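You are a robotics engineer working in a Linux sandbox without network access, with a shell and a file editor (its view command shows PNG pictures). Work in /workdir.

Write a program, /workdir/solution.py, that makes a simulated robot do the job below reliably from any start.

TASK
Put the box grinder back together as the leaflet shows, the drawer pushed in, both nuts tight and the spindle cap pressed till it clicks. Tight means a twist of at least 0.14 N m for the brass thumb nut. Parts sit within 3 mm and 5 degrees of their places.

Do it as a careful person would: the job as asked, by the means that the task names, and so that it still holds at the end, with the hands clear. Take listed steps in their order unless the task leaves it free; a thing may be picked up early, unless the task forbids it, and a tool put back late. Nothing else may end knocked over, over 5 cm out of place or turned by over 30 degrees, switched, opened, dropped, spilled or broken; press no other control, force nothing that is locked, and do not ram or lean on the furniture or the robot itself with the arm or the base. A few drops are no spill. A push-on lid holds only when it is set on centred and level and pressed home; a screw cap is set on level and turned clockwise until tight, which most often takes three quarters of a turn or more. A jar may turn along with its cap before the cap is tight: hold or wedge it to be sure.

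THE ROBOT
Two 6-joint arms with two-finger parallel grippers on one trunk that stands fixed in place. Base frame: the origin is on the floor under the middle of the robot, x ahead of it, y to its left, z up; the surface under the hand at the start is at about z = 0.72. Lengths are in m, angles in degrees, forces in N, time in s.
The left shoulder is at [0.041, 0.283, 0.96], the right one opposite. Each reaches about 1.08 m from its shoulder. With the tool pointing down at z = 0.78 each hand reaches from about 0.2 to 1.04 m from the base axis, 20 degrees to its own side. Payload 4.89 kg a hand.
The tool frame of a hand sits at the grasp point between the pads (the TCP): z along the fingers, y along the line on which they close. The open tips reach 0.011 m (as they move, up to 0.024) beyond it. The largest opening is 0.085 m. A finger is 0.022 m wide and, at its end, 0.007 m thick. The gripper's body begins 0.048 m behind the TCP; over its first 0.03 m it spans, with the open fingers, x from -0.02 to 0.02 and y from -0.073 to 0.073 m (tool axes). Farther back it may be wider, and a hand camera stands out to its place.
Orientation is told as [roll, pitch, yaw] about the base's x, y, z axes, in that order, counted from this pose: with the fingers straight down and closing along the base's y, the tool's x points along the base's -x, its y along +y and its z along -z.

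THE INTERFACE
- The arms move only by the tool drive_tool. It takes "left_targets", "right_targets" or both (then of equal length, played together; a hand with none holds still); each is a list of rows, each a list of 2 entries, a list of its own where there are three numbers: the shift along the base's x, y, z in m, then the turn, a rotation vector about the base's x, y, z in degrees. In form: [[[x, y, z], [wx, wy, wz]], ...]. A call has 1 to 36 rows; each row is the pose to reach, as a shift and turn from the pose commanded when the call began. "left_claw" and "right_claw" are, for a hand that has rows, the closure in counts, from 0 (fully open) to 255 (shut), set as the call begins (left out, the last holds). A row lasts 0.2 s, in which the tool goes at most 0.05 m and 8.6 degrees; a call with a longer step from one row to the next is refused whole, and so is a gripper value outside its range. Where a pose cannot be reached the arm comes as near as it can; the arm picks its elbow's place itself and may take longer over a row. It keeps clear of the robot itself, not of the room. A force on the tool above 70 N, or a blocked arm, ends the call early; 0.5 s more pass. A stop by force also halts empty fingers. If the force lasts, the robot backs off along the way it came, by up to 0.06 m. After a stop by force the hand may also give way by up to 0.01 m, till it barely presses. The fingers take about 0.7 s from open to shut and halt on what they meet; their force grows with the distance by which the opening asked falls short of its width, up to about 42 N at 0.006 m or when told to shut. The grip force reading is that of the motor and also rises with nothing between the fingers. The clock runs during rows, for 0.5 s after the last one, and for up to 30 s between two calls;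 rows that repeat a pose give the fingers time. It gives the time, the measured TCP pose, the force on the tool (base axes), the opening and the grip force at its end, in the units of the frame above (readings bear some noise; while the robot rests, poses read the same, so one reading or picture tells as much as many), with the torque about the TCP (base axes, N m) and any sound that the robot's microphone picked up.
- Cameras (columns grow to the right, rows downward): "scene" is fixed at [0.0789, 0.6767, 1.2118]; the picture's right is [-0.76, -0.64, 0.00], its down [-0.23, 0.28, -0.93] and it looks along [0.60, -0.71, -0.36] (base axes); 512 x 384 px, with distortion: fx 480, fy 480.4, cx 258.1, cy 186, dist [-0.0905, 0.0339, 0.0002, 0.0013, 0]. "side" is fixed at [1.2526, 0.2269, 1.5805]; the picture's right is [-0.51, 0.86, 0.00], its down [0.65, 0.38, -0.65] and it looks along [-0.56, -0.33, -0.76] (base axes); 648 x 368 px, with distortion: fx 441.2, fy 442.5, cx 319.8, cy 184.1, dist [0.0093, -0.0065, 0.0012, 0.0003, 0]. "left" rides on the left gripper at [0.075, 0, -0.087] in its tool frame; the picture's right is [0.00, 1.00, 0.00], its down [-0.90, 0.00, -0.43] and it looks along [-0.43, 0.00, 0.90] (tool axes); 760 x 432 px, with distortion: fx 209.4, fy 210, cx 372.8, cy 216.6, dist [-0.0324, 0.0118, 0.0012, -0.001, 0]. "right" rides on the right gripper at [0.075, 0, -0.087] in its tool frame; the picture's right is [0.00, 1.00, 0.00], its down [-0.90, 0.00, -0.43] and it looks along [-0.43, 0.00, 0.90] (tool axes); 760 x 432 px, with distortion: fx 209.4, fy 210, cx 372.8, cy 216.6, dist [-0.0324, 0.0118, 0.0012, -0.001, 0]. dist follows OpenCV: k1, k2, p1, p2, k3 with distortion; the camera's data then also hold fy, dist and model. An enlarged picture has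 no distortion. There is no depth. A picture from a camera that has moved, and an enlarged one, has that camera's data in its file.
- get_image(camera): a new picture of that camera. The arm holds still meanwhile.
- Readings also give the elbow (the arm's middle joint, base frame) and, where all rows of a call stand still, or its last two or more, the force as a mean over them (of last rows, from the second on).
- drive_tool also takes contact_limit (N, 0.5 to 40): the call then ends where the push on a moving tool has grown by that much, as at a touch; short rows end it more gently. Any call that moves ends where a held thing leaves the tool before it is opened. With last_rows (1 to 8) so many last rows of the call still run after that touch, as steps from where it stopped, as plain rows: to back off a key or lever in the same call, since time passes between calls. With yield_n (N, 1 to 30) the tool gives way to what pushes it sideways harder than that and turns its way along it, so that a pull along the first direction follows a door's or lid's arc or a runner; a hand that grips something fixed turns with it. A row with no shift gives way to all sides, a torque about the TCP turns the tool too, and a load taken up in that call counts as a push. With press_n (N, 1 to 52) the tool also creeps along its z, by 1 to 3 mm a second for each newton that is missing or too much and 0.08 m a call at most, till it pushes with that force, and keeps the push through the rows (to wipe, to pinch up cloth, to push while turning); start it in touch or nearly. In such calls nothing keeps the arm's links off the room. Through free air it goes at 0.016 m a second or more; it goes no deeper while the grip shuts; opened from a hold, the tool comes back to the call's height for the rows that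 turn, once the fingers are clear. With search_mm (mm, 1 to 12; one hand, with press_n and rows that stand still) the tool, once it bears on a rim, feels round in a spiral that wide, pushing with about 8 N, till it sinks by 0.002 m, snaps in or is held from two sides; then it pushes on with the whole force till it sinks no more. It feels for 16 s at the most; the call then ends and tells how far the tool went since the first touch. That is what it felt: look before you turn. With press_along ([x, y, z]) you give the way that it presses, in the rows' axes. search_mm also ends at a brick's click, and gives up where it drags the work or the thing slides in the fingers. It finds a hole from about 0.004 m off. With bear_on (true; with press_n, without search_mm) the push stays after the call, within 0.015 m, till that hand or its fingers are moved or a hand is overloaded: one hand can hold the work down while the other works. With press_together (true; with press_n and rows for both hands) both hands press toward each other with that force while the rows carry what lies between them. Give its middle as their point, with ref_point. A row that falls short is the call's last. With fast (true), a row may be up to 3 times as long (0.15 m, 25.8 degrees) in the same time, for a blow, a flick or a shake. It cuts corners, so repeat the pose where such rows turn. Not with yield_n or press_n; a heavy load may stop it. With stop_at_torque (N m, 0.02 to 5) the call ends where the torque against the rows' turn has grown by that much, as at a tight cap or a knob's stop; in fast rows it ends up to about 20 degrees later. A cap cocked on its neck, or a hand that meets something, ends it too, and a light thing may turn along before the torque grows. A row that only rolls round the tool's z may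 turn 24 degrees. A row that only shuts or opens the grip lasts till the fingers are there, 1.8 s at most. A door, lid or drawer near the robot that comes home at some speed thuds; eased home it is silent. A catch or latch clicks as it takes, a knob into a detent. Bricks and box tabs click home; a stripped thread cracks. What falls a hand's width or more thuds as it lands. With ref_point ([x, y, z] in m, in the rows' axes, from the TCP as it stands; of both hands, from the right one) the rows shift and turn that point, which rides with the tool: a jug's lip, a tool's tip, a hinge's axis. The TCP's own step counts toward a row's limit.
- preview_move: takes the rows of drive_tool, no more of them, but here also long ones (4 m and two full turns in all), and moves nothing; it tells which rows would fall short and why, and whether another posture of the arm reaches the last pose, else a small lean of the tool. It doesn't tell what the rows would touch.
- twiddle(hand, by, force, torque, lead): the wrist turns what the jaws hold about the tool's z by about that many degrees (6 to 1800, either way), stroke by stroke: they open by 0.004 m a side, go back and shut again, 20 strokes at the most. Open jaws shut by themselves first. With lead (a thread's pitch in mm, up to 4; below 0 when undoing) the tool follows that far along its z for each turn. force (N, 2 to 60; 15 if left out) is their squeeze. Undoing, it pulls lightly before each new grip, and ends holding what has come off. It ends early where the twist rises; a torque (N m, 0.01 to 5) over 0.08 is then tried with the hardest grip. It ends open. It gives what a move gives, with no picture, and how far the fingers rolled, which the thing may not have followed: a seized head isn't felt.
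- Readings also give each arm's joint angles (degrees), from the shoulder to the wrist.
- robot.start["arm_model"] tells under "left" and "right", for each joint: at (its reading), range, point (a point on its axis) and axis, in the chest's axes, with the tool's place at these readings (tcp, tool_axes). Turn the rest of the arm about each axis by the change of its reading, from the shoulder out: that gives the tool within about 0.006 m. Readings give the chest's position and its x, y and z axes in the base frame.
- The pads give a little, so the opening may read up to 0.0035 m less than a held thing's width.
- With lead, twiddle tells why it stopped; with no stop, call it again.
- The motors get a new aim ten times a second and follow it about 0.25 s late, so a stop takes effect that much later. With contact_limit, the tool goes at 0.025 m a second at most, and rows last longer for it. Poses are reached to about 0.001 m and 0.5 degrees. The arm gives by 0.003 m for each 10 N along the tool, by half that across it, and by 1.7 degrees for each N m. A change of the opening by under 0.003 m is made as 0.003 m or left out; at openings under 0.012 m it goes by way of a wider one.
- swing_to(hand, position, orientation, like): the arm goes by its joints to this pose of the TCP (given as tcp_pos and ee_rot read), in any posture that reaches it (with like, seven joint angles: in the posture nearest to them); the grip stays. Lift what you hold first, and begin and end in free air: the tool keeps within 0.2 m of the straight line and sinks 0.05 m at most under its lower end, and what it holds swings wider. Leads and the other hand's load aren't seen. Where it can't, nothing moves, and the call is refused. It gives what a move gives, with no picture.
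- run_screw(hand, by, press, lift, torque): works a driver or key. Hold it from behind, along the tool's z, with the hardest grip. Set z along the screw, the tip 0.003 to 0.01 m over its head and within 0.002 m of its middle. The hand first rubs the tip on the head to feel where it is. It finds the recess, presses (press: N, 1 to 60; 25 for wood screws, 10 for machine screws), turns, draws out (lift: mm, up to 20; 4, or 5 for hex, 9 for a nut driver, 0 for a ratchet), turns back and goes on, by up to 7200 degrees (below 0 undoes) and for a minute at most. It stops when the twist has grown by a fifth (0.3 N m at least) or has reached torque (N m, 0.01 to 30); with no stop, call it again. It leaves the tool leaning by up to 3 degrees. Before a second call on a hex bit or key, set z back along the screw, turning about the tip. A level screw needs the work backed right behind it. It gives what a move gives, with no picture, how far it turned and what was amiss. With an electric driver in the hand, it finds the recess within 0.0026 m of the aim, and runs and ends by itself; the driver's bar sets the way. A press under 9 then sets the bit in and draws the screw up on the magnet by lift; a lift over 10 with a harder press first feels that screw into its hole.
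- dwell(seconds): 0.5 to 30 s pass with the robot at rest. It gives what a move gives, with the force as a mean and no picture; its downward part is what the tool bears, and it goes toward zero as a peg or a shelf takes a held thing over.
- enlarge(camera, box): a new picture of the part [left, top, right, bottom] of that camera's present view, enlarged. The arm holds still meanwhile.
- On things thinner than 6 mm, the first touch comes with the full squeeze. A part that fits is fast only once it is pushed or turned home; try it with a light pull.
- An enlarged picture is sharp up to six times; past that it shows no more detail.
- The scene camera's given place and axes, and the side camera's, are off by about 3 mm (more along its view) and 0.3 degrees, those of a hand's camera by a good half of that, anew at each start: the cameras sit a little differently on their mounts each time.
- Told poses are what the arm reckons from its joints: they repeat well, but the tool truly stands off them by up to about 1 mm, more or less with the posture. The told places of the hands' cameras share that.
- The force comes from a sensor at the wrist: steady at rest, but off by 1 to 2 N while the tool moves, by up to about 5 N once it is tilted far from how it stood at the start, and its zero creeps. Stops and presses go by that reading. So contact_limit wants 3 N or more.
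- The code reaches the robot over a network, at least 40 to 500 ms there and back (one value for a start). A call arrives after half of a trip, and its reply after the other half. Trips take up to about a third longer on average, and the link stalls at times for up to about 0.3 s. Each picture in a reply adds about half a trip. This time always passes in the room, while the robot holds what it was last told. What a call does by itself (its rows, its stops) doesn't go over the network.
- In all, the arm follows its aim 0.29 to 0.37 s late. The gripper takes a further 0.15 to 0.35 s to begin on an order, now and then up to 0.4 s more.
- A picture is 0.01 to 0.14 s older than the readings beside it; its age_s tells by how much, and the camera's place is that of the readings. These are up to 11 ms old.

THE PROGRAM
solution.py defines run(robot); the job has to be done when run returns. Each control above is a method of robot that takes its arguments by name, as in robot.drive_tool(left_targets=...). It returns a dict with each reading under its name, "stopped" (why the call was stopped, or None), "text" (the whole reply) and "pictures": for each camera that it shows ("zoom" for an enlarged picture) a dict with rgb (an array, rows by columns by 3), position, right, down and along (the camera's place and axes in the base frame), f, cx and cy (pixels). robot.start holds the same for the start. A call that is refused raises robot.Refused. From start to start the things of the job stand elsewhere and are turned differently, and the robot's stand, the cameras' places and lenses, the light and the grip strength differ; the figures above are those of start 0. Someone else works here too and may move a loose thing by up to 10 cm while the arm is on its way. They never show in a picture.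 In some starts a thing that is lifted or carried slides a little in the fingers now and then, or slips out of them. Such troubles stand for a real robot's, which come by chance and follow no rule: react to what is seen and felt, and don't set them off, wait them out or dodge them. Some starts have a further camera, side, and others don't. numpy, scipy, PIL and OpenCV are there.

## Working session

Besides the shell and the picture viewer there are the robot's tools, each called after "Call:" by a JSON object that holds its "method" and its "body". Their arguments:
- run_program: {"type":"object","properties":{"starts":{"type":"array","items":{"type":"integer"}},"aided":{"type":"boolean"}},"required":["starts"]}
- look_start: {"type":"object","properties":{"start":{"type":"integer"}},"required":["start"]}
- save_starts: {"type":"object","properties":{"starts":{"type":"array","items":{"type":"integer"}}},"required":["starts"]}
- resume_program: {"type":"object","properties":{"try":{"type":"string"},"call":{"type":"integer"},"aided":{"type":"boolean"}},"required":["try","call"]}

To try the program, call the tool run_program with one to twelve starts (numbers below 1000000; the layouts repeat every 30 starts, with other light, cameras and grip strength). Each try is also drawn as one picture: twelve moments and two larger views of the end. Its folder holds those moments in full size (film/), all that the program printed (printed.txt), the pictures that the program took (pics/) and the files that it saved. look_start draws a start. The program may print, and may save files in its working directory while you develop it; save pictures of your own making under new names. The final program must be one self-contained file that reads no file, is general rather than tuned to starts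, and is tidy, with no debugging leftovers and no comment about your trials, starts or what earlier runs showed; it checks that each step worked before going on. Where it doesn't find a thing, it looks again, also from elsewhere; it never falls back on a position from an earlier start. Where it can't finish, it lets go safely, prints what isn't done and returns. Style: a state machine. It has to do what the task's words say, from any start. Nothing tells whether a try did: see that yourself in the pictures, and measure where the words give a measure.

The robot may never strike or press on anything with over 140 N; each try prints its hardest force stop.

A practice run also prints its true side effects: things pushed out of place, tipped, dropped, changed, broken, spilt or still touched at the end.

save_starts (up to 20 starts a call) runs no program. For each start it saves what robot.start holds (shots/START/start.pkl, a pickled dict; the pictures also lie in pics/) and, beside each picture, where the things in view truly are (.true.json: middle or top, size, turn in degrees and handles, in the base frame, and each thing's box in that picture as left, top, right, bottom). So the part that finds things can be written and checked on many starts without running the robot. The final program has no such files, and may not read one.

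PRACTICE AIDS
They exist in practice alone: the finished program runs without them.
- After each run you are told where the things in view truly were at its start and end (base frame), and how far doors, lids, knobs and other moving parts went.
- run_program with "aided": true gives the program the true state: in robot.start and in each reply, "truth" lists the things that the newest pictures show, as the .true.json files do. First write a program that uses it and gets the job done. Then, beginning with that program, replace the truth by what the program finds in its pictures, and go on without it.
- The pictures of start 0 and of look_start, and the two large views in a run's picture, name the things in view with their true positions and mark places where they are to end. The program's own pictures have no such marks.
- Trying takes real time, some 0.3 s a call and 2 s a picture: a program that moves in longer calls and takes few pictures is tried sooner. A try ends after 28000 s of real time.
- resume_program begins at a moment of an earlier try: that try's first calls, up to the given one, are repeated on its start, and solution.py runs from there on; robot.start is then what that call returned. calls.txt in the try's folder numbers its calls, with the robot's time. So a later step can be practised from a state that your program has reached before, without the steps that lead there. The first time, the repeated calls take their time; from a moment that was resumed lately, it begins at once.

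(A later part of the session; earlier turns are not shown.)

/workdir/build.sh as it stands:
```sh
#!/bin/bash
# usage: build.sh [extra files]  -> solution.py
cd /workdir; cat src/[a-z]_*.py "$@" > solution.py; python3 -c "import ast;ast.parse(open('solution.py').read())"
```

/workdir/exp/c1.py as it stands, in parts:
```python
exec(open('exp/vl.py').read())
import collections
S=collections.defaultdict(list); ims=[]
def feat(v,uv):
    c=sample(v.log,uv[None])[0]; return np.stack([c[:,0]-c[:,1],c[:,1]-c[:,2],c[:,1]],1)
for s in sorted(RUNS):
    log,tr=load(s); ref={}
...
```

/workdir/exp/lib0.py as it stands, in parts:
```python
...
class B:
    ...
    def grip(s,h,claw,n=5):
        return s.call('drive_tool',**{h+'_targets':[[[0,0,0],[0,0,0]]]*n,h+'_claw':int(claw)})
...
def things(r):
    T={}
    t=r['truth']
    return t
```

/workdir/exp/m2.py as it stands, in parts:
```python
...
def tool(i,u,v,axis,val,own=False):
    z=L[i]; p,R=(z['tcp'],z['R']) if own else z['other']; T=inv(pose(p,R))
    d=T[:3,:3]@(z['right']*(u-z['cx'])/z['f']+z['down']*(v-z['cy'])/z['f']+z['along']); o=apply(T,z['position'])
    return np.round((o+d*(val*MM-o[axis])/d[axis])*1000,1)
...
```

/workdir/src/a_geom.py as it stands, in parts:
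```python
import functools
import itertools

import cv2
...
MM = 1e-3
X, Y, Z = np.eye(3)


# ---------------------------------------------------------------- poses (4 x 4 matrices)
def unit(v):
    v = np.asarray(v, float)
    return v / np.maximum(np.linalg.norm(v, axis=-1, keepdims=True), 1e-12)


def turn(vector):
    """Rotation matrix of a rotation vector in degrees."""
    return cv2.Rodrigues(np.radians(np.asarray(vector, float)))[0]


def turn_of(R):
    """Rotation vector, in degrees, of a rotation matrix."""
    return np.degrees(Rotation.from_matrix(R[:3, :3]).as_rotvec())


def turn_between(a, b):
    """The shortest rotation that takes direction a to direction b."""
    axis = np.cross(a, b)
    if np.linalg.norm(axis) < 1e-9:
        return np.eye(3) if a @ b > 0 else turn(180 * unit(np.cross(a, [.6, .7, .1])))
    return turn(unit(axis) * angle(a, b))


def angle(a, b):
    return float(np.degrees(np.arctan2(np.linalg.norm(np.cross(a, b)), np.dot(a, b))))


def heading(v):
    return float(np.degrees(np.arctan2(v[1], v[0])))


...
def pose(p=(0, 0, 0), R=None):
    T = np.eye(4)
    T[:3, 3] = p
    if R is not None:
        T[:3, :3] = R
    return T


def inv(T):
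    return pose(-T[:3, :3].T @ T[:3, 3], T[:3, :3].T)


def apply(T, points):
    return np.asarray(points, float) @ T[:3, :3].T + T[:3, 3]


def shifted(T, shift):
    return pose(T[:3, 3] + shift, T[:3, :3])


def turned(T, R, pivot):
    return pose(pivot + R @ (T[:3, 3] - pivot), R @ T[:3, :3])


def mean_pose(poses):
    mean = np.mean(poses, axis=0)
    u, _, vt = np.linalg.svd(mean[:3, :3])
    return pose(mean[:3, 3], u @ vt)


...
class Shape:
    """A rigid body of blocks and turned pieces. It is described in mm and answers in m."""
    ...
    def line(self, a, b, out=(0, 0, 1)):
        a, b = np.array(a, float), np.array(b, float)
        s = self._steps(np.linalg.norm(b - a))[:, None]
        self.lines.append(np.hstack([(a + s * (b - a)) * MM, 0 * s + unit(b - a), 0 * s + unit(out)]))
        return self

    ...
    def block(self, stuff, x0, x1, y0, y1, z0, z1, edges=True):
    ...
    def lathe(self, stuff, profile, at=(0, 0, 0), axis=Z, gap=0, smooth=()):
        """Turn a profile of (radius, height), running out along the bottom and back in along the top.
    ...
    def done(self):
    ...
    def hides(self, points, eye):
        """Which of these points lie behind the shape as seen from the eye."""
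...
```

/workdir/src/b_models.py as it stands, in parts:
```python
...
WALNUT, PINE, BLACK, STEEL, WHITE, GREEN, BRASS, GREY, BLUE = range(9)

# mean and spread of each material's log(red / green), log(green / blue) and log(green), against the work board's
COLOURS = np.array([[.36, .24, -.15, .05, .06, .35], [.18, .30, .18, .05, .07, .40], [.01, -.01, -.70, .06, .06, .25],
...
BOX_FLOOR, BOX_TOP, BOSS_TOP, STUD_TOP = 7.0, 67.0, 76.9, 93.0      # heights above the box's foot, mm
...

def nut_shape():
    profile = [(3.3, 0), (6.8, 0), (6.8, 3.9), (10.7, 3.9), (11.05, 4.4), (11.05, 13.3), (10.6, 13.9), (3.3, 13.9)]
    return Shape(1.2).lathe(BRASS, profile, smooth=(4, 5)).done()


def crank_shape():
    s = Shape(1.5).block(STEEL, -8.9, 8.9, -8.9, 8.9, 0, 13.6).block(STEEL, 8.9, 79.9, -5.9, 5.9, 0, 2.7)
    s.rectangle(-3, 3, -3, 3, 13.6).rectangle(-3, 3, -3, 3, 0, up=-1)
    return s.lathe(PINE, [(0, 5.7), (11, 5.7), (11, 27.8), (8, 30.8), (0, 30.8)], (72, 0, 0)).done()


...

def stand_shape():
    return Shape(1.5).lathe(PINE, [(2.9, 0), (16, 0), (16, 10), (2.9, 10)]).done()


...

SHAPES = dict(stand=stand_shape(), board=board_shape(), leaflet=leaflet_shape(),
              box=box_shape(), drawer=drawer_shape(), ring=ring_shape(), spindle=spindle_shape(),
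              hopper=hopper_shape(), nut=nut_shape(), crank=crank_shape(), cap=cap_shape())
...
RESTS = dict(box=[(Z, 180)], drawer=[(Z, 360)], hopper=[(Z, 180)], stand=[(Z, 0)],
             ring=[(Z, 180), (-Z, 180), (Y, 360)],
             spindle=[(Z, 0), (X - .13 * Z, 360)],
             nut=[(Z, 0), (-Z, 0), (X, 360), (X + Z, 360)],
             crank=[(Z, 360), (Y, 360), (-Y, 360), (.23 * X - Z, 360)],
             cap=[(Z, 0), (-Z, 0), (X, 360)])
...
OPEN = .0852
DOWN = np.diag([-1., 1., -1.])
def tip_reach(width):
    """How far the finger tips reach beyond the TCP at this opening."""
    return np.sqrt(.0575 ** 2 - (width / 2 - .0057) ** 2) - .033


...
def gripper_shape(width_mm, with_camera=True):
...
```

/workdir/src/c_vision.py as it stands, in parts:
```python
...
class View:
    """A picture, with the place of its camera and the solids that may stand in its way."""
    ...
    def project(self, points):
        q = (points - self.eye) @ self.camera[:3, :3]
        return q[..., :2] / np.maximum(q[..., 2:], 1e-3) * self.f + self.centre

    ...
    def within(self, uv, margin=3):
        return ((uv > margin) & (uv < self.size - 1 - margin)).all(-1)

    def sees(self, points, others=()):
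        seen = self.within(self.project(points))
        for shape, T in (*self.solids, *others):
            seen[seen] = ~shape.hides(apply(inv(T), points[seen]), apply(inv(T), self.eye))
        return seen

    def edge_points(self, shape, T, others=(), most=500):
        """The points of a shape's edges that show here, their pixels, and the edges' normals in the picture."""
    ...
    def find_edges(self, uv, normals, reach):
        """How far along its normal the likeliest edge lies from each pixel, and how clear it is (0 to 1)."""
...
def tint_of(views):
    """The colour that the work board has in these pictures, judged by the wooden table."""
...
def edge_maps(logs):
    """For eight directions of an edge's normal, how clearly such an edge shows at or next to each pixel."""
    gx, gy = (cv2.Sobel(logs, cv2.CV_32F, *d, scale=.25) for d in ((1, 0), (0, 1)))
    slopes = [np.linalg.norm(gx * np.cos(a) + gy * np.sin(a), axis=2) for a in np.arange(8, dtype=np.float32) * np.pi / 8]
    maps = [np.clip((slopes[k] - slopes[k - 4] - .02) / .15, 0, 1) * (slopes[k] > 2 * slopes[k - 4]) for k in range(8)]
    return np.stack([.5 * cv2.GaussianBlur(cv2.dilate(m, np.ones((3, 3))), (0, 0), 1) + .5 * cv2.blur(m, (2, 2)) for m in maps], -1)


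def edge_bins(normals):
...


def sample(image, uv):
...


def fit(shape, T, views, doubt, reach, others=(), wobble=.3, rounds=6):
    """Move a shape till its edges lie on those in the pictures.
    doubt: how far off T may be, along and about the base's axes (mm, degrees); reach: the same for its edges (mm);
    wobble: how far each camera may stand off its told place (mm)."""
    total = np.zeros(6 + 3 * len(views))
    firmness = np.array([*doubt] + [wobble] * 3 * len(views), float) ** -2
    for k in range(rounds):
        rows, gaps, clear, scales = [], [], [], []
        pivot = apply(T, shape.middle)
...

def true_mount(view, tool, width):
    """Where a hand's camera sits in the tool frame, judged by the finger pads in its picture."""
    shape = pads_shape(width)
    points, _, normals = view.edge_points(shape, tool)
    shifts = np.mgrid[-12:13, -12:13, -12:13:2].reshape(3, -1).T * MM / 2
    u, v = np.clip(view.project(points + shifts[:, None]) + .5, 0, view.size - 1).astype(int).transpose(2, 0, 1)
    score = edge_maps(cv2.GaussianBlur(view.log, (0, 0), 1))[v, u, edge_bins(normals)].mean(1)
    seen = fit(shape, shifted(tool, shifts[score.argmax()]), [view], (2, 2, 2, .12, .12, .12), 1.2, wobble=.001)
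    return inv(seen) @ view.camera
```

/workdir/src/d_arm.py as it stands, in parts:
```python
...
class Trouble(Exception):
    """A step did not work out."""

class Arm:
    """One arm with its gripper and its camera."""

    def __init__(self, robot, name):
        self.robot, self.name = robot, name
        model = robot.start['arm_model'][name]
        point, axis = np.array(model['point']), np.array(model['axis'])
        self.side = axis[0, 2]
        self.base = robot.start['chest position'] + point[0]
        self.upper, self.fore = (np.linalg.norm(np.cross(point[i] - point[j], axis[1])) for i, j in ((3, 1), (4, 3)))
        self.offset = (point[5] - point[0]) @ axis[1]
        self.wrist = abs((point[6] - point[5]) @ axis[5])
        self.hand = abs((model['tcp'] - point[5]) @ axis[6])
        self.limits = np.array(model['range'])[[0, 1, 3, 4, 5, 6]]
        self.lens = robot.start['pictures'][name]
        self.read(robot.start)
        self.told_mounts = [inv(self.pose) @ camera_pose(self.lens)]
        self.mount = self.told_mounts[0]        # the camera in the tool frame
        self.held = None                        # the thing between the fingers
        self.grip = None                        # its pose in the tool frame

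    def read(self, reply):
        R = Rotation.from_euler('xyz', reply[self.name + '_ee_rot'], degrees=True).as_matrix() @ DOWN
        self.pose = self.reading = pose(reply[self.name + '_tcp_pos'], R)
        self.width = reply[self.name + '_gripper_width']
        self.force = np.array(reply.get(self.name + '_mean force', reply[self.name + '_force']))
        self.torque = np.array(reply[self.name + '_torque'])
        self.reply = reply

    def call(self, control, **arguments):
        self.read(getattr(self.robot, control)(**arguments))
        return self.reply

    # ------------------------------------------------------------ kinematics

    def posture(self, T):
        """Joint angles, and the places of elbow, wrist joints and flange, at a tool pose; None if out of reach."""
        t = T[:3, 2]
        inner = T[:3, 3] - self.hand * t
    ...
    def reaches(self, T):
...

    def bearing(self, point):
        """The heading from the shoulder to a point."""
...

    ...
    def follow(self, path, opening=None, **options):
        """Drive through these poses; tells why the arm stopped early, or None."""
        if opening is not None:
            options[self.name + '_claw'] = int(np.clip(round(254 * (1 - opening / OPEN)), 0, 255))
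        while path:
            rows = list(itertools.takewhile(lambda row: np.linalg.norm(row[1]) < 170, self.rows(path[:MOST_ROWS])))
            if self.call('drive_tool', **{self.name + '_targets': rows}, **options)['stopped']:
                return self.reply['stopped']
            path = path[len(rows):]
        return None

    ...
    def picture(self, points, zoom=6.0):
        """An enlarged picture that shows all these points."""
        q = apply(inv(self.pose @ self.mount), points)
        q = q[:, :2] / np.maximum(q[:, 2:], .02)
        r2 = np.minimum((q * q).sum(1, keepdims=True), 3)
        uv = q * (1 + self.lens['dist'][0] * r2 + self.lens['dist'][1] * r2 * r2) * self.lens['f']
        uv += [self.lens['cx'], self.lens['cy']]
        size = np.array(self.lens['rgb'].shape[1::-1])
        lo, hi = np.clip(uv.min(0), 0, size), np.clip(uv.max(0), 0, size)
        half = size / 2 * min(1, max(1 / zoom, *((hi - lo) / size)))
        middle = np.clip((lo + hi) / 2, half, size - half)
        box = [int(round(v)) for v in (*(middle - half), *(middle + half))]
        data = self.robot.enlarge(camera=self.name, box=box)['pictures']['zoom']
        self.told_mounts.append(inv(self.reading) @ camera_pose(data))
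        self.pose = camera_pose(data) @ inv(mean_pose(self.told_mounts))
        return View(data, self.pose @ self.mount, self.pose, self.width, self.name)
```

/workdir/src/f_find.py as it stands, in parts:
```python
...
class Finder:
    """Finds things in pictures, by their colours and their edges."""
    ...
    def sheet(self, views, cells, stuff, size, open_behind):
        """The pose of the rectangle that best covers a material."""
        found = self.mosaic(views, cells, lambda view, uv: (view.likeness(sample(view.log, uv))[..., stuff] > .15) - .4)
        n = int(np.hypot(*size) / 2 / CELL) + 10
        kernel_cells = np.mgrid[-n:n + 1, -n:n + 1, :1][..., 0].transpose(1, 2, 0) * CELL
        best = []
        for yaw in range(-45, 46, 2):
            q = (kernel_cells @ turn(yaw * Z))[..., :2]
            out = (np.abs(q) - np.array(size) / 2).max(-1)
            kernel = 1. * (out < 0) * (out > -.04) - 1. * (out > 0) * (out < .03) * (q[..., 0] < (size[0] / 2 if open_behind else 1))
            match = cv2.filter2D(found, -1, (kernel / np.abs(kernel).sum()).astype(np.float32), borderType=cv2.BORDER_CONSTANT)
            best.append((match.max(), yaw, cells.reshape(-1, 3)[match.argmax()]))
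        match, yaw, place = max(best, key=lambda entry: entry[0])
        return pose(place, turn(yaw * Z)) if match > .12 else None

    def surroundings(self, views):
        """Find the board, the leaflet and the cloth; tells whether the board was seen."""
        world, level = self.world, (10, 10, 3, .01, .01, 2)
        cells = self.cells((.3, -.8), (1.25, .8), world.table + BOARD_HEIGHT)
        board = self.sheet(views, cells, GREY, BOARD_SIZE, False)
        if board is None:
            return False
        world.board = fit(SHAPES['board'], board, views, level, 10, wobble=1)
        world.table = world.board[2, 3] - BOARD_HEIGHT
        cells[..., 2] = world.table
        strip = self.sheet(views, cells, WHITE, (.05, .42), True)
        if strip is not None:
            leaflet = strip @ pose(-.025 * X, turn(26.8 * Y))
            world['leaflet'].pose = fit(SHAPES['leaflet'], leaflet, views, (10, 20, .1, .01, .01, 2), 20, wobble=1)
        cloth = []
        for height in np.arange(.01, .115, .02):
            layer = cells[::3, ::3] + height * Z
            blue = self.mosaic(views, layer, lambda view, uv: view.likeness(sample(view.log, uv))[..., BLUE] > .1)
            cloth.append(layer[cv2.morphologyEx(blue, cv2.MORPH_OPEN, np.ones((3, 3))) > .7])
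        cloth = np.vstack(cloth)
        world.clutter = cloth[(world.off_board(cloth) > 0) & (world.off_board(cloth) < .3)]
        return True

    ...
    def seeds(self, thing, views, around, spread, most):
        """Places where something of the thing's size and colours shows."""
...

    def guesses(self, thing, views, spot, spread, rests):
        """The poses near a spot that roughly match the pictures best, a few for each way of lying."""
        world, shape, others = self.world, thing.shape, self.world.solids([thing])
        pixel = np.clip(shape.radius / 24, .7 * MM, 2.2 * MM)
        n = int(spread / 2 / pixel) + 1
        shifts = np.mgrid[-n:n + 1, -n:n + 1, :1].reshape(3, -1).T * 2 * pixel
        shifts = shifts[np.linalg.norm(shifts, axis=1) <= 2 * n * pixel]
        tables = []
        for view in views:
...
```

```bash
cd /workdir
python3 - <<'E'
s=open('src/b_models.py').read()
a=s.index('def nut_shape'); b=s.index('def crank_shape')
s=s[:a]+'''def nut_shape():
    return Shape(1.2).lathe(BRASS, [(3.3, 0), (6.8, 0), (6.8, 4), (10.9, 4), (10.9, 13.7), (3.3, 13.7)]).done()


'''+s[b:]
s=s.replace('''def stand_shape():''','''def doorway_shape():
    """Just those edges of the box that show where its opening is."""
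    s = Shape(1.5).block(WALNUT, -36, 36, -50, 0, 0, 1, edges=False)
    for x in (-36.3, 36.3):
        s.line((x, -51.7, BOX_FLOOR + 3), (x, -51.7, 50), -Y).line((x, -48, BOX_FLOOR), (x, -20, BOX_FLOOR))
    return s.done()


def stand_shape():''')
s=s.replace("SHAPES = dict(stand=stand_shape(),","SHAPES = dict(doorway=doorway_shape(), stand=stand_shape(),")
open('src/b_models.py','w').write(s)

s=open('src/c_vision.py').read()
a=s.index('def fit('); b=s.index('def true_mount')
s=s[:a]+'''def fit(shape, T, views, doubt, reach, others=(), axes=np.eye(3), wobble=.3):
    """Move a shape till its edges lie on those in the pictures.
    doubt: how far off T may be, along and about the axes (mm, degrees); reach: the same for its edges (mm);
    wobble: how far each camera may stand off its told place (mm)."""
    total = np.zeros(6 + 3 * len(views))
    firmness = np.array([*doubt] + [wobble] * 3 * len(views), float) ** -2
    for k in range(6):
        rows, gaps, clear, scales = [], [], [], []
        pivot = apply(T, shape.middle)
        for i, view in enumerate(views):
            shift = total[6 + 3 * i:9 + 3 * i] * MM
            points, uv, normals = view.edge_points(shape, shifted(T, shift), others)
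            if len(points) < 6:
                continue
            pixels = max(3, min(40, reach * MM / view.pixel(pivot)) * .62 ** k)
            gap, weight = view.find_edges(uv, normals, pixels)
            slope = np.stack([((view.project(points + 1e-2 * MM * e) - uv) * normals).sum(1) / 1e-2 for e in (X, Y, Z)], 1)
            row = np.zeros((len(points), len(total)))
            row[:, :3] = slope @ axes
            row[:, 3:6] = np.radians(np.cross((points - pivot - shift) / MM, slope)) @ axes
            row[:, 6 + 3 * i:9 + 3 * i] = slope
            rows.append(row)
            gaps.append(gap)
            clear.append(weight)
            scales.append(np.full(len(gap), pixels / 3.5))
        if not rows:
            break
        J, gap, clear, scale = np.vstack(rows), np.hstack(gaps), np.hstack(clear), np.hstack(scales)
        step = np.zeros(len(total))
        for _ in range(6):
            weight = clear / (1 + ((gap - J @ step) / scale) ** 2) / (6 * scale ** 2)
            step = np.linalg.solve(J.T @ (J * weight[:, None]) + np.diag(firmness), J.T @ (weight * gap) - firmness * total)
        total += step
        T = shifted(turned(T, turn(axes @ step[3:6]), pivot), axes @ step[:3] * MM)
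    return T


def edge_support(shape, T, view, others=()):
    """For each point of a shape's edges that the picture should show, how clearly it does (0 to 1)."""
    _, uv, normals = view.edge_points(shape, T, others)
    if len(uv) < 6:
        return np.zeros(0)
    slack = max(1.2, np.clip(shape.radius / 60, .3 * MM, .8 * MM) / view.pixel(apply(T, shape.middle)))
    gap, clear = view.find_edges(uv, normals, 2.5 * slack)
    return np.sqrt(clear) * np.exp(-.5 * (gap / slack) ** 2)


def agreement(shape, T, views, others=()):
    """The share of a shape's edges that show in the pictures."""
    support = np.hstack([edge_support(shape, T, view, others) for view in views])
    return float(support.mean()) if len(support) else 0.0


'''+s[b:]
open('src/c_vision.py','w').write(s)

s=open('src/d_arm.py').read()
s=s.replace("""        self.held = None    ""","""        self.tint = None                        # the colour of the work board in its pictures
        self.held = None    """)
s=s.replace("""        self.torque = np.array(reply[self.name + '_torque'])
        self.reply = reply
""","""        self.reply = reply
""")
s=s.replace("""        self.read(getattr(self.robot, control)(**arguments))
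        return self.reply
""","""        self.read(getattr(self.robot, control)(**arguments))
        self.carry()
        return self.reply

    def carry(self):
        if self.held:
            self.held.pose = self.pose @ self.grip
""")
s=s.replace("""        return View(data, self.pose @ self.mount, self.pose, self.width, self.name)
""","""        self.carry()
        return View(data, self.pose @ self.mount, [(gripper_shape(round(self.width / MM), False), self.pose)], self.tint)

    def picture_of(self, point, radius):
        across = (self.pose @ self.mount)[:3, :2].T * radius
        return self.picture(point + np.vstack([across, -across]))

    def calibrate(self):
        \"\"\"Learn from a picture of the open fingers how the camera really sits.\"\"\"
        tip, side = tip_reach(OPEN), OPEN / 2 + .012
        view = self.picture(apply(self.pose, [[.011, side, tip + .005], [.011, -side, tip - .055], [.011, side, tip - .055]]))
        view.solids = []
        self.mount = true_mount(view, self.pose, (self.width + OPEN) / 2)
""")
open('src/d_arm.py','w').write(s)
E
cat > src/e_world.py <<'E'


# ---------------------------------------------------------------- what stands where

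BOARD_SIZE, BOARD_HEIGHT = np.array([.30, .62]), .009
WORK_MARGIN = .30       # nothing tall is expected within this distance of the board's ends
LINK_RADIUS = .048


class Thing:
    def __init__(self, name):
        self.name, self.kind = name, name.split()[-1]
        self.shape = SHAPES[self.kind]
        self.pose = None
        self.done = False       # it sits in its place

    @property
    def middle(self):
        return apply(self.pose, self.shape.middle)


class World:
    def __init__(self):
        names = ('leaflet', 'box', 'hopper', 'drawer', 'ring', 'stand', 'first nut', 'second nut', 'cap', 'crank', 'spindle')
        self.things = {name: Thing(name) for name in names}
        self.table = .72
        self.board = None                   # the pose of the work board's top
        self.clutter = np.zeros((0, 3))     # points on the cloth beside the board

    def __getitem__(self, name):
        return self.things[name]

    def off_board(self, points):
        """How far points lie outside the board's edge; negative on the board."""
        if self.board is None:
            return np.full(np.shape(points)[:-1], np.inf)
        return (np.abs(apply(inv(self.board), points)[..., :2]) - BOARD_SIZE / 2).max(-1)

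    def floor(self, points, margin=0.0):
        return self.table + BOARD_HEIGHT * (self.off_board(points) < margin)

    def settle(self, shape, T, shifts=np.zeros((1, 3))):
        """The shifts, with the heights at which the shape then rests on the table or board."""
        points = apply(T, shape.hull)
        points = points[points[:, 2] < points[:, 2].min() + 1.2 * BOARD_HEIGHT] + shifts[:, None]
        return shifts + (self.floor(points) - points[..., 2]).max(1)[:, None] * Z

    def resting(self, shape, T):
        return shifted(T, self.settle(shape, T)[0])

    def headroom(self, shape, T):
        """The gap between a shape and the table or board under it."""
        points = apply(T, shape.hull)
        return (points[:, 2] - self.floor(points, .002)).min()

    def solids(self, skip=()):
        return [(t.shape, t.pose) for t in self.things.values() if t.pose is not None and t not in skip]


class Room:
    """The free room around the things as they stand now."""

    def __init__(self, world, skip=(), extra=()):
        self.world = world
        solids = world.solids(skip) + list(extra)
        self.points = np.vstack([world.clutter] + [apply(T, shape.skin) for shape, T in solids])
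        self.walls = [(shape, inv(T)) for shape, T in solids if shape.radius > .2]

    def gap_to(self, shape, T, most=.03):
        """The gap between a shape and the things."""
        q = apply(inv(T), self.points)
        q = q[((q > shape.hull.min(0) - most) & (q < shape.hull.max(0) + most)).all(1)]
        gaps = [wall.distance(apply(back @ T, shape.hull)).min() for wall, back in self.walls]
        return min(gaps + [shape.distance(q).min(initial=most)])

    def gap(self, arm, T, width, most=.03):
        """The gap between the things and the arm at a tool pose; negative if it is out of reach."""
        posture = arm.posture(T)
        if posture is None:
            return -1.0
        world, links = self.world, posture[1]
        gaps = [self.gap_to(gripper_shape(round(width / MM)), T, most), links[:, 2].min() - LINK_RADIUS - world.table - BOARD_HEIGHT]
        if world.board is not None:
            beside = np.abs(apply(inv(world.board), links[links[:, 2] < world.table + .4])[:, 1])
            gaps.append(BOARD_SIZE[1] / 2 + WORK_MARGIN - beside.max(initial=0))
        tall = self.points[self.points[:, 2] > links[:, 2].min() - LINK_RADIUS - most]
        for a, b in itertools.pairwise(links):
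            s = np.clip((tall - a) @ (b - a) / ((b - a) @ (b - a)), 0, 1)
            gaps.append(np.linalg.norm(tall - a - s[:, None] * (b - a), axis=1).min(initial=1) - LINK_RADIUS)
        return min(gaps)

    def route(self, arm, goal, width):
        """A path to the goal that keeps clear of everything; None if there is none."""
        world, start = self.world, arm.pose

        def gap(T):
            gaps = [self.gap(arm, T, width), world.headroom(gripper_shape(round(width / MM)), T)]
            if arm.held:
                gaps += [self.gap_to(arm.held.shape, T @ arm.grip), world.headroom(arm.held.shape, T @ arm.grip)]
            return min(gaps)

        def raised(T, height, back):
            toward = unit((arm.base - T[:3, 3]) * [1, 1, 0])
            for pull in np.arange(back, .3, .02):
                above = shifted(T, toward * pull + Z * max(0, height - T[2, 3]))
                if arm.reaches(shifted(above, -.005 * toward)):
                    break
            return above

        if not arm.reaches(goal):
            return None
        ends = [(T[:3, 3], gap(T)) for T in (start, goal)]
        far = np.hypot(*(goal - start)[:2, 3]) > .1 and not arm.held
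        heights = [h for h in (0, .06, .09, .12, .15, .18, .22, .26, .32) if h > .14 or not far]
        for back, height in itertools.product((0, .06, .15), heights):
            stations = [start, raised(start, world.table + height, back), raised(goal, world.table + height, back), goal]
            legs = [arm.line(a, b) for a, b in itertools.pairwise(stations) if not np.allclose(a, b, atol=1e-5)]
            if not all(legs):
                continue
            path = [T for leg in legs for T in leg]
            probes = path + [mean_pose(pair) for pair in itertools.pairwise([start] + path)]
            if all(gap(T) > min([.018] + [g - .002 + .15 * np.linalg.norm(T[:3, 3] - p) for p, g in ends]) for T in probes):
                return [T for leg in legs for T in leg + leg[-1:]]
        return None


def travel(world, arm, goal, opening=None):
    """Take a hand to a pose through free air."""
    path = Room(world, [arm.held]).route(arm, goal, max(arm.width, opening or 0))
    if path is None:
        raise Trouble(f'the {arm.name} arm finds no free way')
    stopped = arm.follow(path or [goal], opening=opening)
    if stopped:
        raise Trouble(f'the {arm.name} arm was stopped on its way: {stopped}')
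E
python3 - <<'E'
s=open('/workdir/src/f_find.py').read()
a=s.index('    def guesses(')
s=s[:a]+'''    def matcher(self, thing, views, spot, spread, pixel):
        """A function that tells which of many shifts of a pose matches the pictures best, at a coarse scale."""
        shape, others, tables = thing.shape, self.world.solids([thing]), []
        for view in views:
            half = int((spread + 1.3 * shape.radius) / pixel * 1.3)
            zoom = pixel / view.pixel(spot)
            uv = view.project(spot) + np.mgrid[-half:half + 1, -half:half + 1].T * zoom
            logs = sample(cv2.GaussianBlur(view.log, (0, 0), .4 * zoom), uv)
            inside = view.within(uv, 2 * zoom)[..., None]
            tables.append((view, uv[0, 0], zoom, (edge_maps(logs) - .3) * inside, self.evidence(view, uv, logs) * inside))

        def best(T, shifts):
            score = 0
            for view, corner, zoom, edges, evidence in tables:
                points, _, normals = view.edge_points(shape, T, others, 220)
                face, stuff = shape.face(apply(inv(T), view.eye))
                for table, at, layer, weight in ((edges, points, edge_bins(normals), 1 / 80),
                                                 (evidence, apply(T, face), stuff, .5 / shape.bulk)):
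                    uv = np.clip((view.project(at + shifts[:, None]) - corner) / zoom + .5, 0, len(table) - 1).astype(int)
                    score = score + weight * table[uv[..., 1], uv[..., 0], layer].sum(1)
            return score.max(), shifted(T, shifts[score.argmax()])
        return best

    def guesses(self, thing, views, spot, spread):
        """The resting poses near a spot that roughly match the pictures best, two for each way of lying."""
        world, shape = self.world, thing.shape
        pixel = np.clip(shape.radius / 24, .7 * MM, 2.2 * MM)
        n = int(spread / 2 / pixel) + 1
        shifts = np.mgrid[-n:n + 1, -n:n + 1, :1].reshape(3, -1).T * 2 * pixel
        shifts = shifts[np.linalg.norm(shifts, axis=1) <= 2 * n * pixel]
        best = self.matcher(thing, views, spot, spread, pixel)
        leans = [np.eye(3)]
        if abs(world.off_board(spot)) < .6 * shape.radius + .005 and thing.kind in ('ring', 'nut', 'cap', 'drawer'):
            outward = unit([world.off_board(spot + MM * e) - world.off_board(spot) for e in (X, Y, Z)])
            leans += [turn(a * np.cross(Z, outward)) for a in ((9,) if thing.kind == 'drawer' else (12, 24))]
        kept = []
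        for up, period in RESTS[thing.kind]:
            found = []
            yaws = np.linspace(0, period, 1 + int(np.radians(period) * shape.radius / 4.5 / pixel), endpoint=False)
            for lean, yaw in itertools.product(leans if abs(up[2]) == 1 else leans[:1], yaws):
                R = lean @ turn(yaw * Z) @ turn_between(unit(up), Z)
                T = world.resting(shape, pose(spot - R @ shape.middle, R))
                found.append(best(T, world.settle(shape, T, shifts)))
            found.sort(key=first, reverse=True)
            apart = [entry for entry in found if turn_size(entry[1], found[0][1]) > (20 if period else 10)]
            kept += found[:1] + apart[:1]
        return [T for score, T in kept if score > .4 * max(kept, key=first)[0]]

    def merit(self, thing, T, views):
        """How well a pose matches the pictures by its edges and its colours: about 1 if it is right."""
        shape, others, scores = thing.shape, self.world.solids([thing]), []
        for view in views:
            edges = edge_support(shape, T, view, others)
            face, stuff = shape.face(apply(inv(T), view.eye), 32)
            seen = view.sees(apply(T, face), others)
            if len(edges) and seen.any():
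                uv = view.project(apply(T, face[seen]))[None]
                colours = self.evidence(view, uv, sample(view.log, uv))[0, np.arange(seen.sum()), stuff[seen]]
                scores.append((edges - .3).sum() / (.4 * min(500, len(shape.lines) + 40)) + colours.sum() / shape.bulk / 8)
        return float(np.mean(scores)) if scores else -1.0

    def search(self, thing, views, spot, spread):
        """The merit of the best pose for a thing near a spot, and that pose."""
        shape, others = thing.shape, self.world.solids([thing])
        probes = spot + .7 * shape.radius * np.array([X, Y, -X, -Y, 0 * Z])
        shown = [(view.sees(probes, others).mean() ** 2 / view.pixel(spot) * unit(view.eye - spot)[2], view) for view in views]
        views = [view for worth, view in sorted(shown, key=first, reverse=True)[:3] if worth > 0]
        found = [(-1.0, pose(spot - shape.middle))]
        for T in self.guesses(thing, views, spot, spread) if views else ():
            T = fit(shape, T, views, (4, 4, 3, 6, 6, 8), max(3, shape.radius / MM / 9), others, wobble=.5)
            found.append((self.merit(thing, T, views), T))
        return max(found, key=first)

    def candidates(self, thing, views, around, spread, most=4):
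        """Likely poses of a thing within some distance of a place, with their merits, the best first."""
        near = (.85 if thing.kind == 'crank' else .6) * thing.shape.radius + .004
        found = [self.search(thing, views, seed, near) for seed in self.seeds(thing, views, around, spread, most)]
        return sorted(found, key=first, reverse=True)

    def slid(self, thing, view, tool):
        """The pose of a held thing that may have slid or swung between the pads."""
        best = self.matcher(thing, [view], thing.middle, .016, np.clip(thing.shape.radius / 40, .4 * MM, 1.2 * MM))
        shifts = np.mgrid[-14:15, :1, -10:17].reshape(3, -1).T * MM @ tool[:3, :3].T
        pads = apply(tool, .015 * Z)
        return max((best(turned(thing.pose, turn(a * tool[:3, 1]), pads), shifts) for a in range(-32, 33, 4)), key=first)[1]
'''
s=s.replace("match, yaw, place = max(best, key=lambda entry: entry[0])","match, yaw, place = max(best, key=first)")
s=s.replace("(10, 20, .1, .01, .01, 2), 20, wobble=1)","(10, 10, .1, .01, .01, 2), 10, wobble=1)")
s=s.replace("(world.off_board(cloth) < .3)","(world.off_board(cloth) < WORK_MARGIN)")
open('/workdir/src/f_find.py','w').write(s)
s=open('/workdir/src/a_geom.py').read()
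s=s.replace("X, Y, Z = np.eye(3)\n","X, Y, Z = np.eye(3)\nfirst = operator.itemgetter(0)\n").replace("import functools\nimport itertools\n","import collections\nimport functools\nimport itertools\nimport operator\n")
s=s.replace('''def angle(a, b):''','''def turn_size(A, B):
    """The angle between two poses."""
    return float(np.degrees(np.arccos(np.clip(((A[:3, :3] * B[:3, :3]).sum() - 1) / 2, -1, 1))))


def angle(a, b):''')
open('/workdir/src/a_geom.py','w').write(s)
E
cat > src/g_look.py <<'E'


# ---------------------------------------------------------------- looking around

SURE = dict(box=.5, hopper=.5, nut=.5, drawer=.55, spindle=.9, crank=.75, ring=.7, cap=.8, stand=.7)
CONFIRMED = .55         # the merit that a thing needs in close views
SEEN = .5               # the share of its edges that has to show for a thing to be where it is thought


class Lookout:
    """Takes the cameras to where they see the things, and keeps the world up to date."""

    def __init__(self, robot, world, arms):
        self.robot, self.world, self.arms = robot, world, arms
        self.finder = Finder(world)
        self.surveys = 0

    @staticmethod
    def parking(arm):
        return pose((.5, -.4 * arm.side, 1.05), DOWN)

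    def park(self, arm):
        if np.linalg.norm((arm.pose - self.parking(arm))[:3, 3]) > .01:
            travel(self.world, arm, self.parking(arm))

    def use(self, arm):
        """Get the other arm out of the way."""
        self.park(self.arms[arm is self.arms[0]])
        return arm

    def nearest_arm(self, point):
        return min(self.arms, key=lambda arm: (not arm.held, np.linalg.norm(point - arm.base)))

    # ------------------------------------------------------------ from high above

    def sweep(self):
        """Overlapping pictures of the whole work area, each time from somewhat different places."""
        dx, dy = [(0, 0), (.04, -.08), (-.05, .08)][self.surveys % 3]
        self.surveys += 1
        columns, views = [(.34, -.14), (.10, -.40)], {arm: [] for arm in self.arms}
        for row, (x, pitch) in enumerate([(.6, 0), (.76, 0), (.91, -12)]):
            for ys in columns[::(-1) ** row]:
                paths = [next(filter(None, (arm.line(arm.pose, pose((x + dx - back, y + dy, 1.04), turn(pitch * Y) @ DOWN))
                                            for back in np.arange(0, .3, .02)))) for arm, y in zip(self.arms, ys)]
                n = max(map(len, paths)) + 1
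                reply = self.robot.drive_tool(**{arm.name + '_targets': arm.rows((path + path[-1:] * n)[:n])
                                                 for arm, path in zip(self.arms, paths)})
                for arm in self.arms:
                    arm.read(reply)
                    views[arm].append(arm.picture(apply(arm.pose @ arm.mount, [[0, -.92, 1], [0, .1, 1]])))
        for arm, taken in views.items():
            arm.tint = tint_of(taken)
            for view in taken:
                view.tint = arm.tint
        return [view for taken in views.values() for view in taken]

    def survey(self):
        """Look for everything that has no known place; tells what is still missing."""
        world = self.world
        for arm in self.arms if self.surveys else ():
            self.park(arm)
        views = self.sweep()
        if world.board is None and not self.finder.surroundings(views):
            return ['work board']
        missing = [thing for thing in world.things.values() if thing.pose is None and thing.kind in SURE]
        for thing in missing:
            for merit, T in self.finder.candidates(thing, views, world.board[:3, 3], .56)[:1]:
                thing.pose = T if merit > SURE[thing.kind] else None
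        for thing in missing:
            if thing.pose is None and thing.kind != 'stand':
                self.examine(thing, self.finder.candidates(thing, views, world.board[:3, 3], .56, 8)[:4])
        return [thing.name for thing in missing if thing.pose is None and thing.kind != 'stand']

    # ------------------------------------------------------------ from close by

    def view_from(self, arm, point, radius, toward, thing=None):
        """A picture of a place from about the given direction; None if the camera can't get there."""
        room, home = Room(self.world, [arm.held]), unit((arm.base - point) * [1, 1, 0])
        solids = self.world.solids([thing, arm.held])
        attitudes = sorted(itertools.product((0, -15, -30, -45), (0, 25, -25, 50, -50, 80, -80, 120, -120)),
                           key=lambda entry: abs(entry[1]) / 2 - entry[0])
        for scale, back in sorted(itertools.product((1, 1.25, 1.6), (0, .25, .5, .9, -.25)), key=lambda e: e[0] + abs(e[1])):
            distance = scale * (.19 + .8 * radius)
            eye = point + distance * unit(unit(toward) + back * home)
            if any(shape.hides(apply(inv(T), [point]), apply(inv(T), eye))[0] for shape, T in solids):
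                continue
            for pitch, yaw in attitudes:
                R = turn((.6 * arm.bearing(point) + yaw) * Z) @ turn(pitch * Y) @ DOWN
                ray = R.T @ (point - eye)
                T = pose(eye - R @ arm.mount[:3, 3], R)
                if radius / distance - .56 < ray[0] / ray[2] < .3 and abs(ray[1]) < .75 * ray[2] and room.gap(arm, T, arm.width) > .022:
                    if room.route(arm, T, arm.width) is not None:
                        travel(self.world, arm, T)
                        return arm.picture_of(point, radius)
        return None

    def close_views(self, arm, point, radius, thing):
        """Two pictures of a place, from either side."""
        side = np.cross(Z, unit((point - arm.base) * [1, 1, 0]))
        side *= np.copysign(.38, side @ (arm.pose[:3, 3] - point))
        return [view for k in (1, -1) if (view := self.view_from(arm, point, radius, Z + k * side, thing))]

    def close_look(self, thing, T, spread):
        """Look closely for a thing near a pose, and take its pose over if it is there."""
        point, shape = apply(T, thing.shape.middle), thing.shape
        views = self.close_views(self.use(self.nearest_arm(point)), point, shape.radius + spread / 2 + .008, thing)
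        merit, T = self.finder.search(thing, views, point, spread)
        if merit < CONFIRMED:
            return False
        if angle(T[:3, 2], Z) < 4 and abs(self.world.off_board(point)) > .3 * shape.radius:
            T = turned(T, turn_between(T[:3, 2], Z), point)
            T = fit(shape, T, views, (1, 1, 1, .2, .2, 2), 1.5, self.world.solids([thing]))
        thing.pose = T
        return True

    def examine(self, thing, candidates):
        return any(self.close_look(thing, T, .5 * thing.shape.radius + .006) for _, T in candidates)

    def locate(self, thing):
        """Measure a thing closely where it was last known; failing that, look around there, then everywhere."""
        if thing.pose is not None:
            if self.close_look(thing, thing.pose, .2 * thing.shape.radius + .006):
                return
            place = thing.middle * [1, 1, 0] + (self.world.table + .02) * Z
            views = self.close_views(self.use(self.nearest_arm(place)), place, .13, thing)
            thing.pose = None
            if self.examine(thing, [c for c in self.finder.candidates(thing, views, place, .2) if c[0] > .3][:2]):
                return
        for _ in range(3):
            if thing.name not in self.survey() and self.close_look(thing, thing.pose, .2 * thing.shape.radius + .006):
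                return
            thing.pose = None
        raise Lost(f'the {thing.name} was not found')

    def find_doorway(self):
        """Turn the box's pose so that its opening is on the right side."""
        box, shown = self.world['box'], []
        poses = [box.pose, box.pose @ pose(R=turn(180 * Z))]
        for T in poses:
            face = apply(T, np.array([0, -62, 25]) * MM)
            view = self.view_from(self.use(self.nearest_arm(box.middle)), face, .06, Z - .85 * T[:3, 1], box)
            solids = self.world.solids([box]) + [(box.shape, T)]
            support = edge_support(SHAPES['doorway'], T, view, solids) if view else []
            shown.append(np.mean(support) if len(support) > 20 else .45)
        box.pose = poses[shown[1] > shown[0]]

    # ------------------------------------------------------------ from where the hand stands

    def refit(self, thing, views, doubt):
        """Correct a thing's pose by these pictures; tells whether it shows there."""
        others = self.world.solids([thing])
        T = fit(thing.shape, thing.pose, views, doubt, 2 * max(doubt[:3]) + 1, others, wobble=.02)
        if agreement(thing.shape, T, views, others) < SEEN:
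            return False
        thing.pose = T
        return True

    def recheck(self, arm, thing, doubt=(1, 1, .5, .5, .5, 1.5)):
        return self.refit(thing, [arm.picture_of(thing.middle, thing.shape.radius + .006)], doubt)

    def check_grip(self, arm):
        """Measure how the held thing sits between the pads."""
        thing = arm.held
        view, others = arm.picture_of(thing.middle, thing.shape.radius + .008), self.world.solids([thing])
        found = []
        for T, doubt, bonus in ((thing.pose, (.6, .3, .3, .5, 1, 1), .04),
                                (self.finder.slid(thing, view, arm.pose), (3, .5, 3, 2, 6, 3), 0)):
            T = fit(thing.shape, T, [view], doubt, 2.5, others, arm.pose[:3, :3], .02)
            found.append((agreement(thing.shape, T, [view], others) + bonus, T))
        share, T = max(found, key=first)
        if share < SEEN:
            raise Trouble(f'the {thing.name} does not sit in the fingers as it should')
        thing.pose, arm.grip = T, inv(arm.pose) @ T
E
python3 - <<'E'
s=open('/workdir/src/d_arm.py').read()
s=s.replace('''class Arm:''','''class Lost(Trouble):
    """Something can't be found, however long it is looked for."""


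class Arm:''')
open('/workdir/src/d_arm.py','w').write(s)
E
cat > exp/dev.py <<'E'


# ---- development tracing (never part of the final program)
import pickle,time as _t,traceback
np.set_printoptions(precision=2,suppress=True,linewidth=200)
_LOG=open('log.txt','w'); _VIEWS=[]; _FITS=[]; _CLK=[0.]; _CALLS=[0]; _T0=_t.time()
def LOG(*a): print(f'[{_CLK[0]:.0f}s c{_CALLS[0]} v{len(_VIEWS)}]',*a,file=_LOG,flush=True)
def PS(T): return 'None' if T is None else f'({T[0,3]*1e3:.1f} {T[1,3]*1e3:.1f} {T[2,3]*1e3:.1f} y{heading(T[:3,0]):.1f} t{angle(T[:3,2],Z):.1f})'
def DS(A,B): return f'd{(B-A)[:3,3]*1e3} r{turn_of(B[:3,:3]@A[:3,:3].T)}'
def after(cls,name,pre=None):
    def deco(f):
        old=getattr(cls,name)
        def new(self,*a,**k):
            p=pre(self,*a,**k) if pre else None
            r=old(self,*a,**k); f(self,r,p,*a,**k); return r
        new.__name__=name; setattr(cls,name,new)
    return deco
class Spy:
    def __init__(s,r): s._r=r; s.start=r.start; s.Refused=r.Refused
    def __getattr__(s,n):
        def f(**k):
            r=getattr(s._r,n)(**k); _CALLS[0]+=1; _CLK[0]=r.get('time_s',_CLK[0])
            if n not in('enlarge','drive_tool') or r['stopped'] or 'sound' in r['text'].lower() or 'press_n' in k:
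                LOG('   ',n,{a:b for a,b in k.items() if 'targets' not in a},'|',' / '.join(l for l in r['text'].splitlines() if not l.startswith(('left_','right_','chest','time_s'))))
            return r
        return f
@after(Arm,'picture')
def _(arm,v,p,*a,**k): v.id=len(_VIEWS); _VIEWS.append((v,arm.name,arm.pose.copy(),arm.width))
_KIND={id(s):k for k,s in SHAPES.items()}
def MARK(tag,thing,T,views,world): _FITS.append((tag,thing.kind,T.copy(),[v.id for v in views],[(_KIND[id(s)],P.copy()) for s,P in world.solids([thing])]))
@after(Finder,'search')
def _(F,r,p,thing,views,spot,spread):
    if len(views)<4: LOG('  search',thing.name,f'{r[0]:.2f}',PS(r[1])); MARK(f'search {r[0]:.2f}',thing,r[1],views,F.world)
@after(Finder,'candidates')
def _(F,r,p,thing,*a,**k): LOG('  cand',thing.name,[round(m,2) for m,T in r],PS(r[0][1]) if r else '')
@after(Finder,'surroundings')
def _(F,r,p,views): LOG('  board',PS(F.world.board),'leaflet',PS(F.world['leaflet'].pose),len(F.world.clutter))
_agree=agreement; _AG=[]
def agreement(*a,**k): r=_agree(*a,**k); _AG.append(round(r,2)); return r
@after(Lookout,'refit',lambda L,thing,*a,**k:thing.pose.copy())
def _(L,r,p,thing,views,*a,**k): LOG('  refit',thing.name,r,_AG[-1],DS(p,thing.pose)); MARK(f'refit {_AG[-1]}',thing,thing.pose,views,L.world)
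@after(Lookout,'check_grip',lambda L,arm,**k:arm.grip.copy())
def _(L,r,p,arm,**k): LOG('  grip',arm.held.name,_AG[-2:],DS(p,arm.grip),f'w{arm.width*1e3:.1f}'); MARK(f'grip {_AG[-2:]}',arm.held,arm.held.pose,[_VIEWS[-1][0]],L.world)
_es=edge_support
def edge_support(shape,*a,**k):
    r=_es(shape,*a,**k)
    if shape is SHAPES['doorway']: LOG('  doorway',len(r),r.mean().round(2) if len(r) else '')
    return r
def DUMP(world):
    pickle.dump(dict(views=[dict(f=v.f,cx=v.centre[0],cy=v.centre[1],camera=v.camera,tint=v.tint,hand=h,tool=T,width=w) for v,h,T,w in _VIEWS],fits=_FITS,
        board=world.board,table=world.table,clutter=world.clutter,poses={n:t.pose for n,t in world.things.items()}),open('log.pkl','wb'))
E
cat > exp/t_look.py <<'E'
def run(robot):
    robot=Spy(robot); W=World(); arms=[Arm(robot,'left'),Arm(robot,'right')]; L=Lookout(robot,W,arms)
    try:
        for a in arms: a.calibrate()
        LOG('missing',L.survey())
        L.locate(W['box']); L.find_doorway(); LOG('box',PS(W['box'].pose))
        for t in sorted([t for t in W.things.values() if t.kind in RESTS and t.kind not in('box','stand') and t.pose is not None],key=lambda t:t.middle[1]): L.locate(t)
        # roll test
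        nut=W['box']; arm=L.use(L.nearest_arm(nut.middle))
        for yaw in(-150,-75,0,75,150):
            T=pose(nut.middle+.085*Z,turn((yaw+arm.bearing(nut.middle))*Z)@DOWN)
            try: travel(W,arm,T)
            except Trouble as e: LOG(e); continue
            LOG('reach',DS(T,arm.pose)); L.recheck(arm,nut,(2,2,2,.1,.1,2)); LOG('roll',arm.name,round(heading(arm.pose[:3,0])),PS(nut.pose),'reach',DS(T,arm.pose))
    finally: DUMP(W)
E
./build.sh exp/dev.py exp/t_look.py
```

```text
(no output)
```

Call:
{"method": "run_program", "body": {"starts": [34]}}

```text
start 34: the program crashed; ended at 96 s after 39 calls; force stops 0; side effects: none; picture: runs/012_start34/film.png
truly, at the start (base frame, m): grinder box middle [0.764, -0.006, 0.775], turned -2.0 degrees; grounds drawer middle [0.666, -0.162, 0.751], turned -114.0 degrees; burr ring middle [0.674, 0.227, 0.739], turned 108.0 degrees; burr spindle middle [0.936, 0.028, 0.772], turned 43.0 degrees; grinder hopper middle [0.875, 0.175, 0.751], turned 0.0 degrees; grinder crank middle [0.83, -0.4, 0.735], turned -159.0 degrees; brass thumb nut middle [0.743, -0.398, 0.731], turned 7.0 degrees; brass thumb nut middle [0.924, -0.389, 0.728], turned 2.0 degrees; spindle cap middle [0.897, -0.293, 0.737], turned -118.0 degrees; grey work board middle [0.815, -0.07, 0.73], turned -90.0 degrees
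truly, at the end (base frame, m): grinder box middle [0.764, -0.006, 0.775], turned -2.0 degrees; grounds drawer middle [0.666, -0.162, 0.751], turned -114.0 degrees; burr ring middle [0.674, 0.227, 0.739], turned 108.0 degrees; burr spindle middle [0.936, 0.028, 0.772], turned 43.0 degrees; grinder hopper middle [0.875, 0.175, 0.751], turned 0.0 degrees; grinder crank middle [0.83, -0.4, 0.735], turned -159.0 degrees; brass thumb nut middle [0.743, -0.398, 0.731], turned 7.0 degrees; brass thumb nut middle [0.924, -0.389, 0.728], turned 2.0 degrees; spindle cap middle [0.897, -0.293, 0.737], turned -118.0 degrees; grey work board middle [0.815, -0.07, 0.73], turned -90.0 degrees; leaflet middle [1.093, -0.453, 0.853], turned -87.0 degrees
Traceback (most recent call last):
  File "solution.py", line 1342, in run
    L.locate(W['box']); L.find_doorway(); LOG('box',PS(W['box'].pose))
                        ~~~~~~~~~~~~~~^^
  File "solution.py", line 1257, in find_doorway
    box.pose = poses[shown[1] > shown[0]]
               ~~~~~^^^^^^^^^^^^^^^^^^^^^
TypeError: list indices must be integers or slices, not numpy.bool
```

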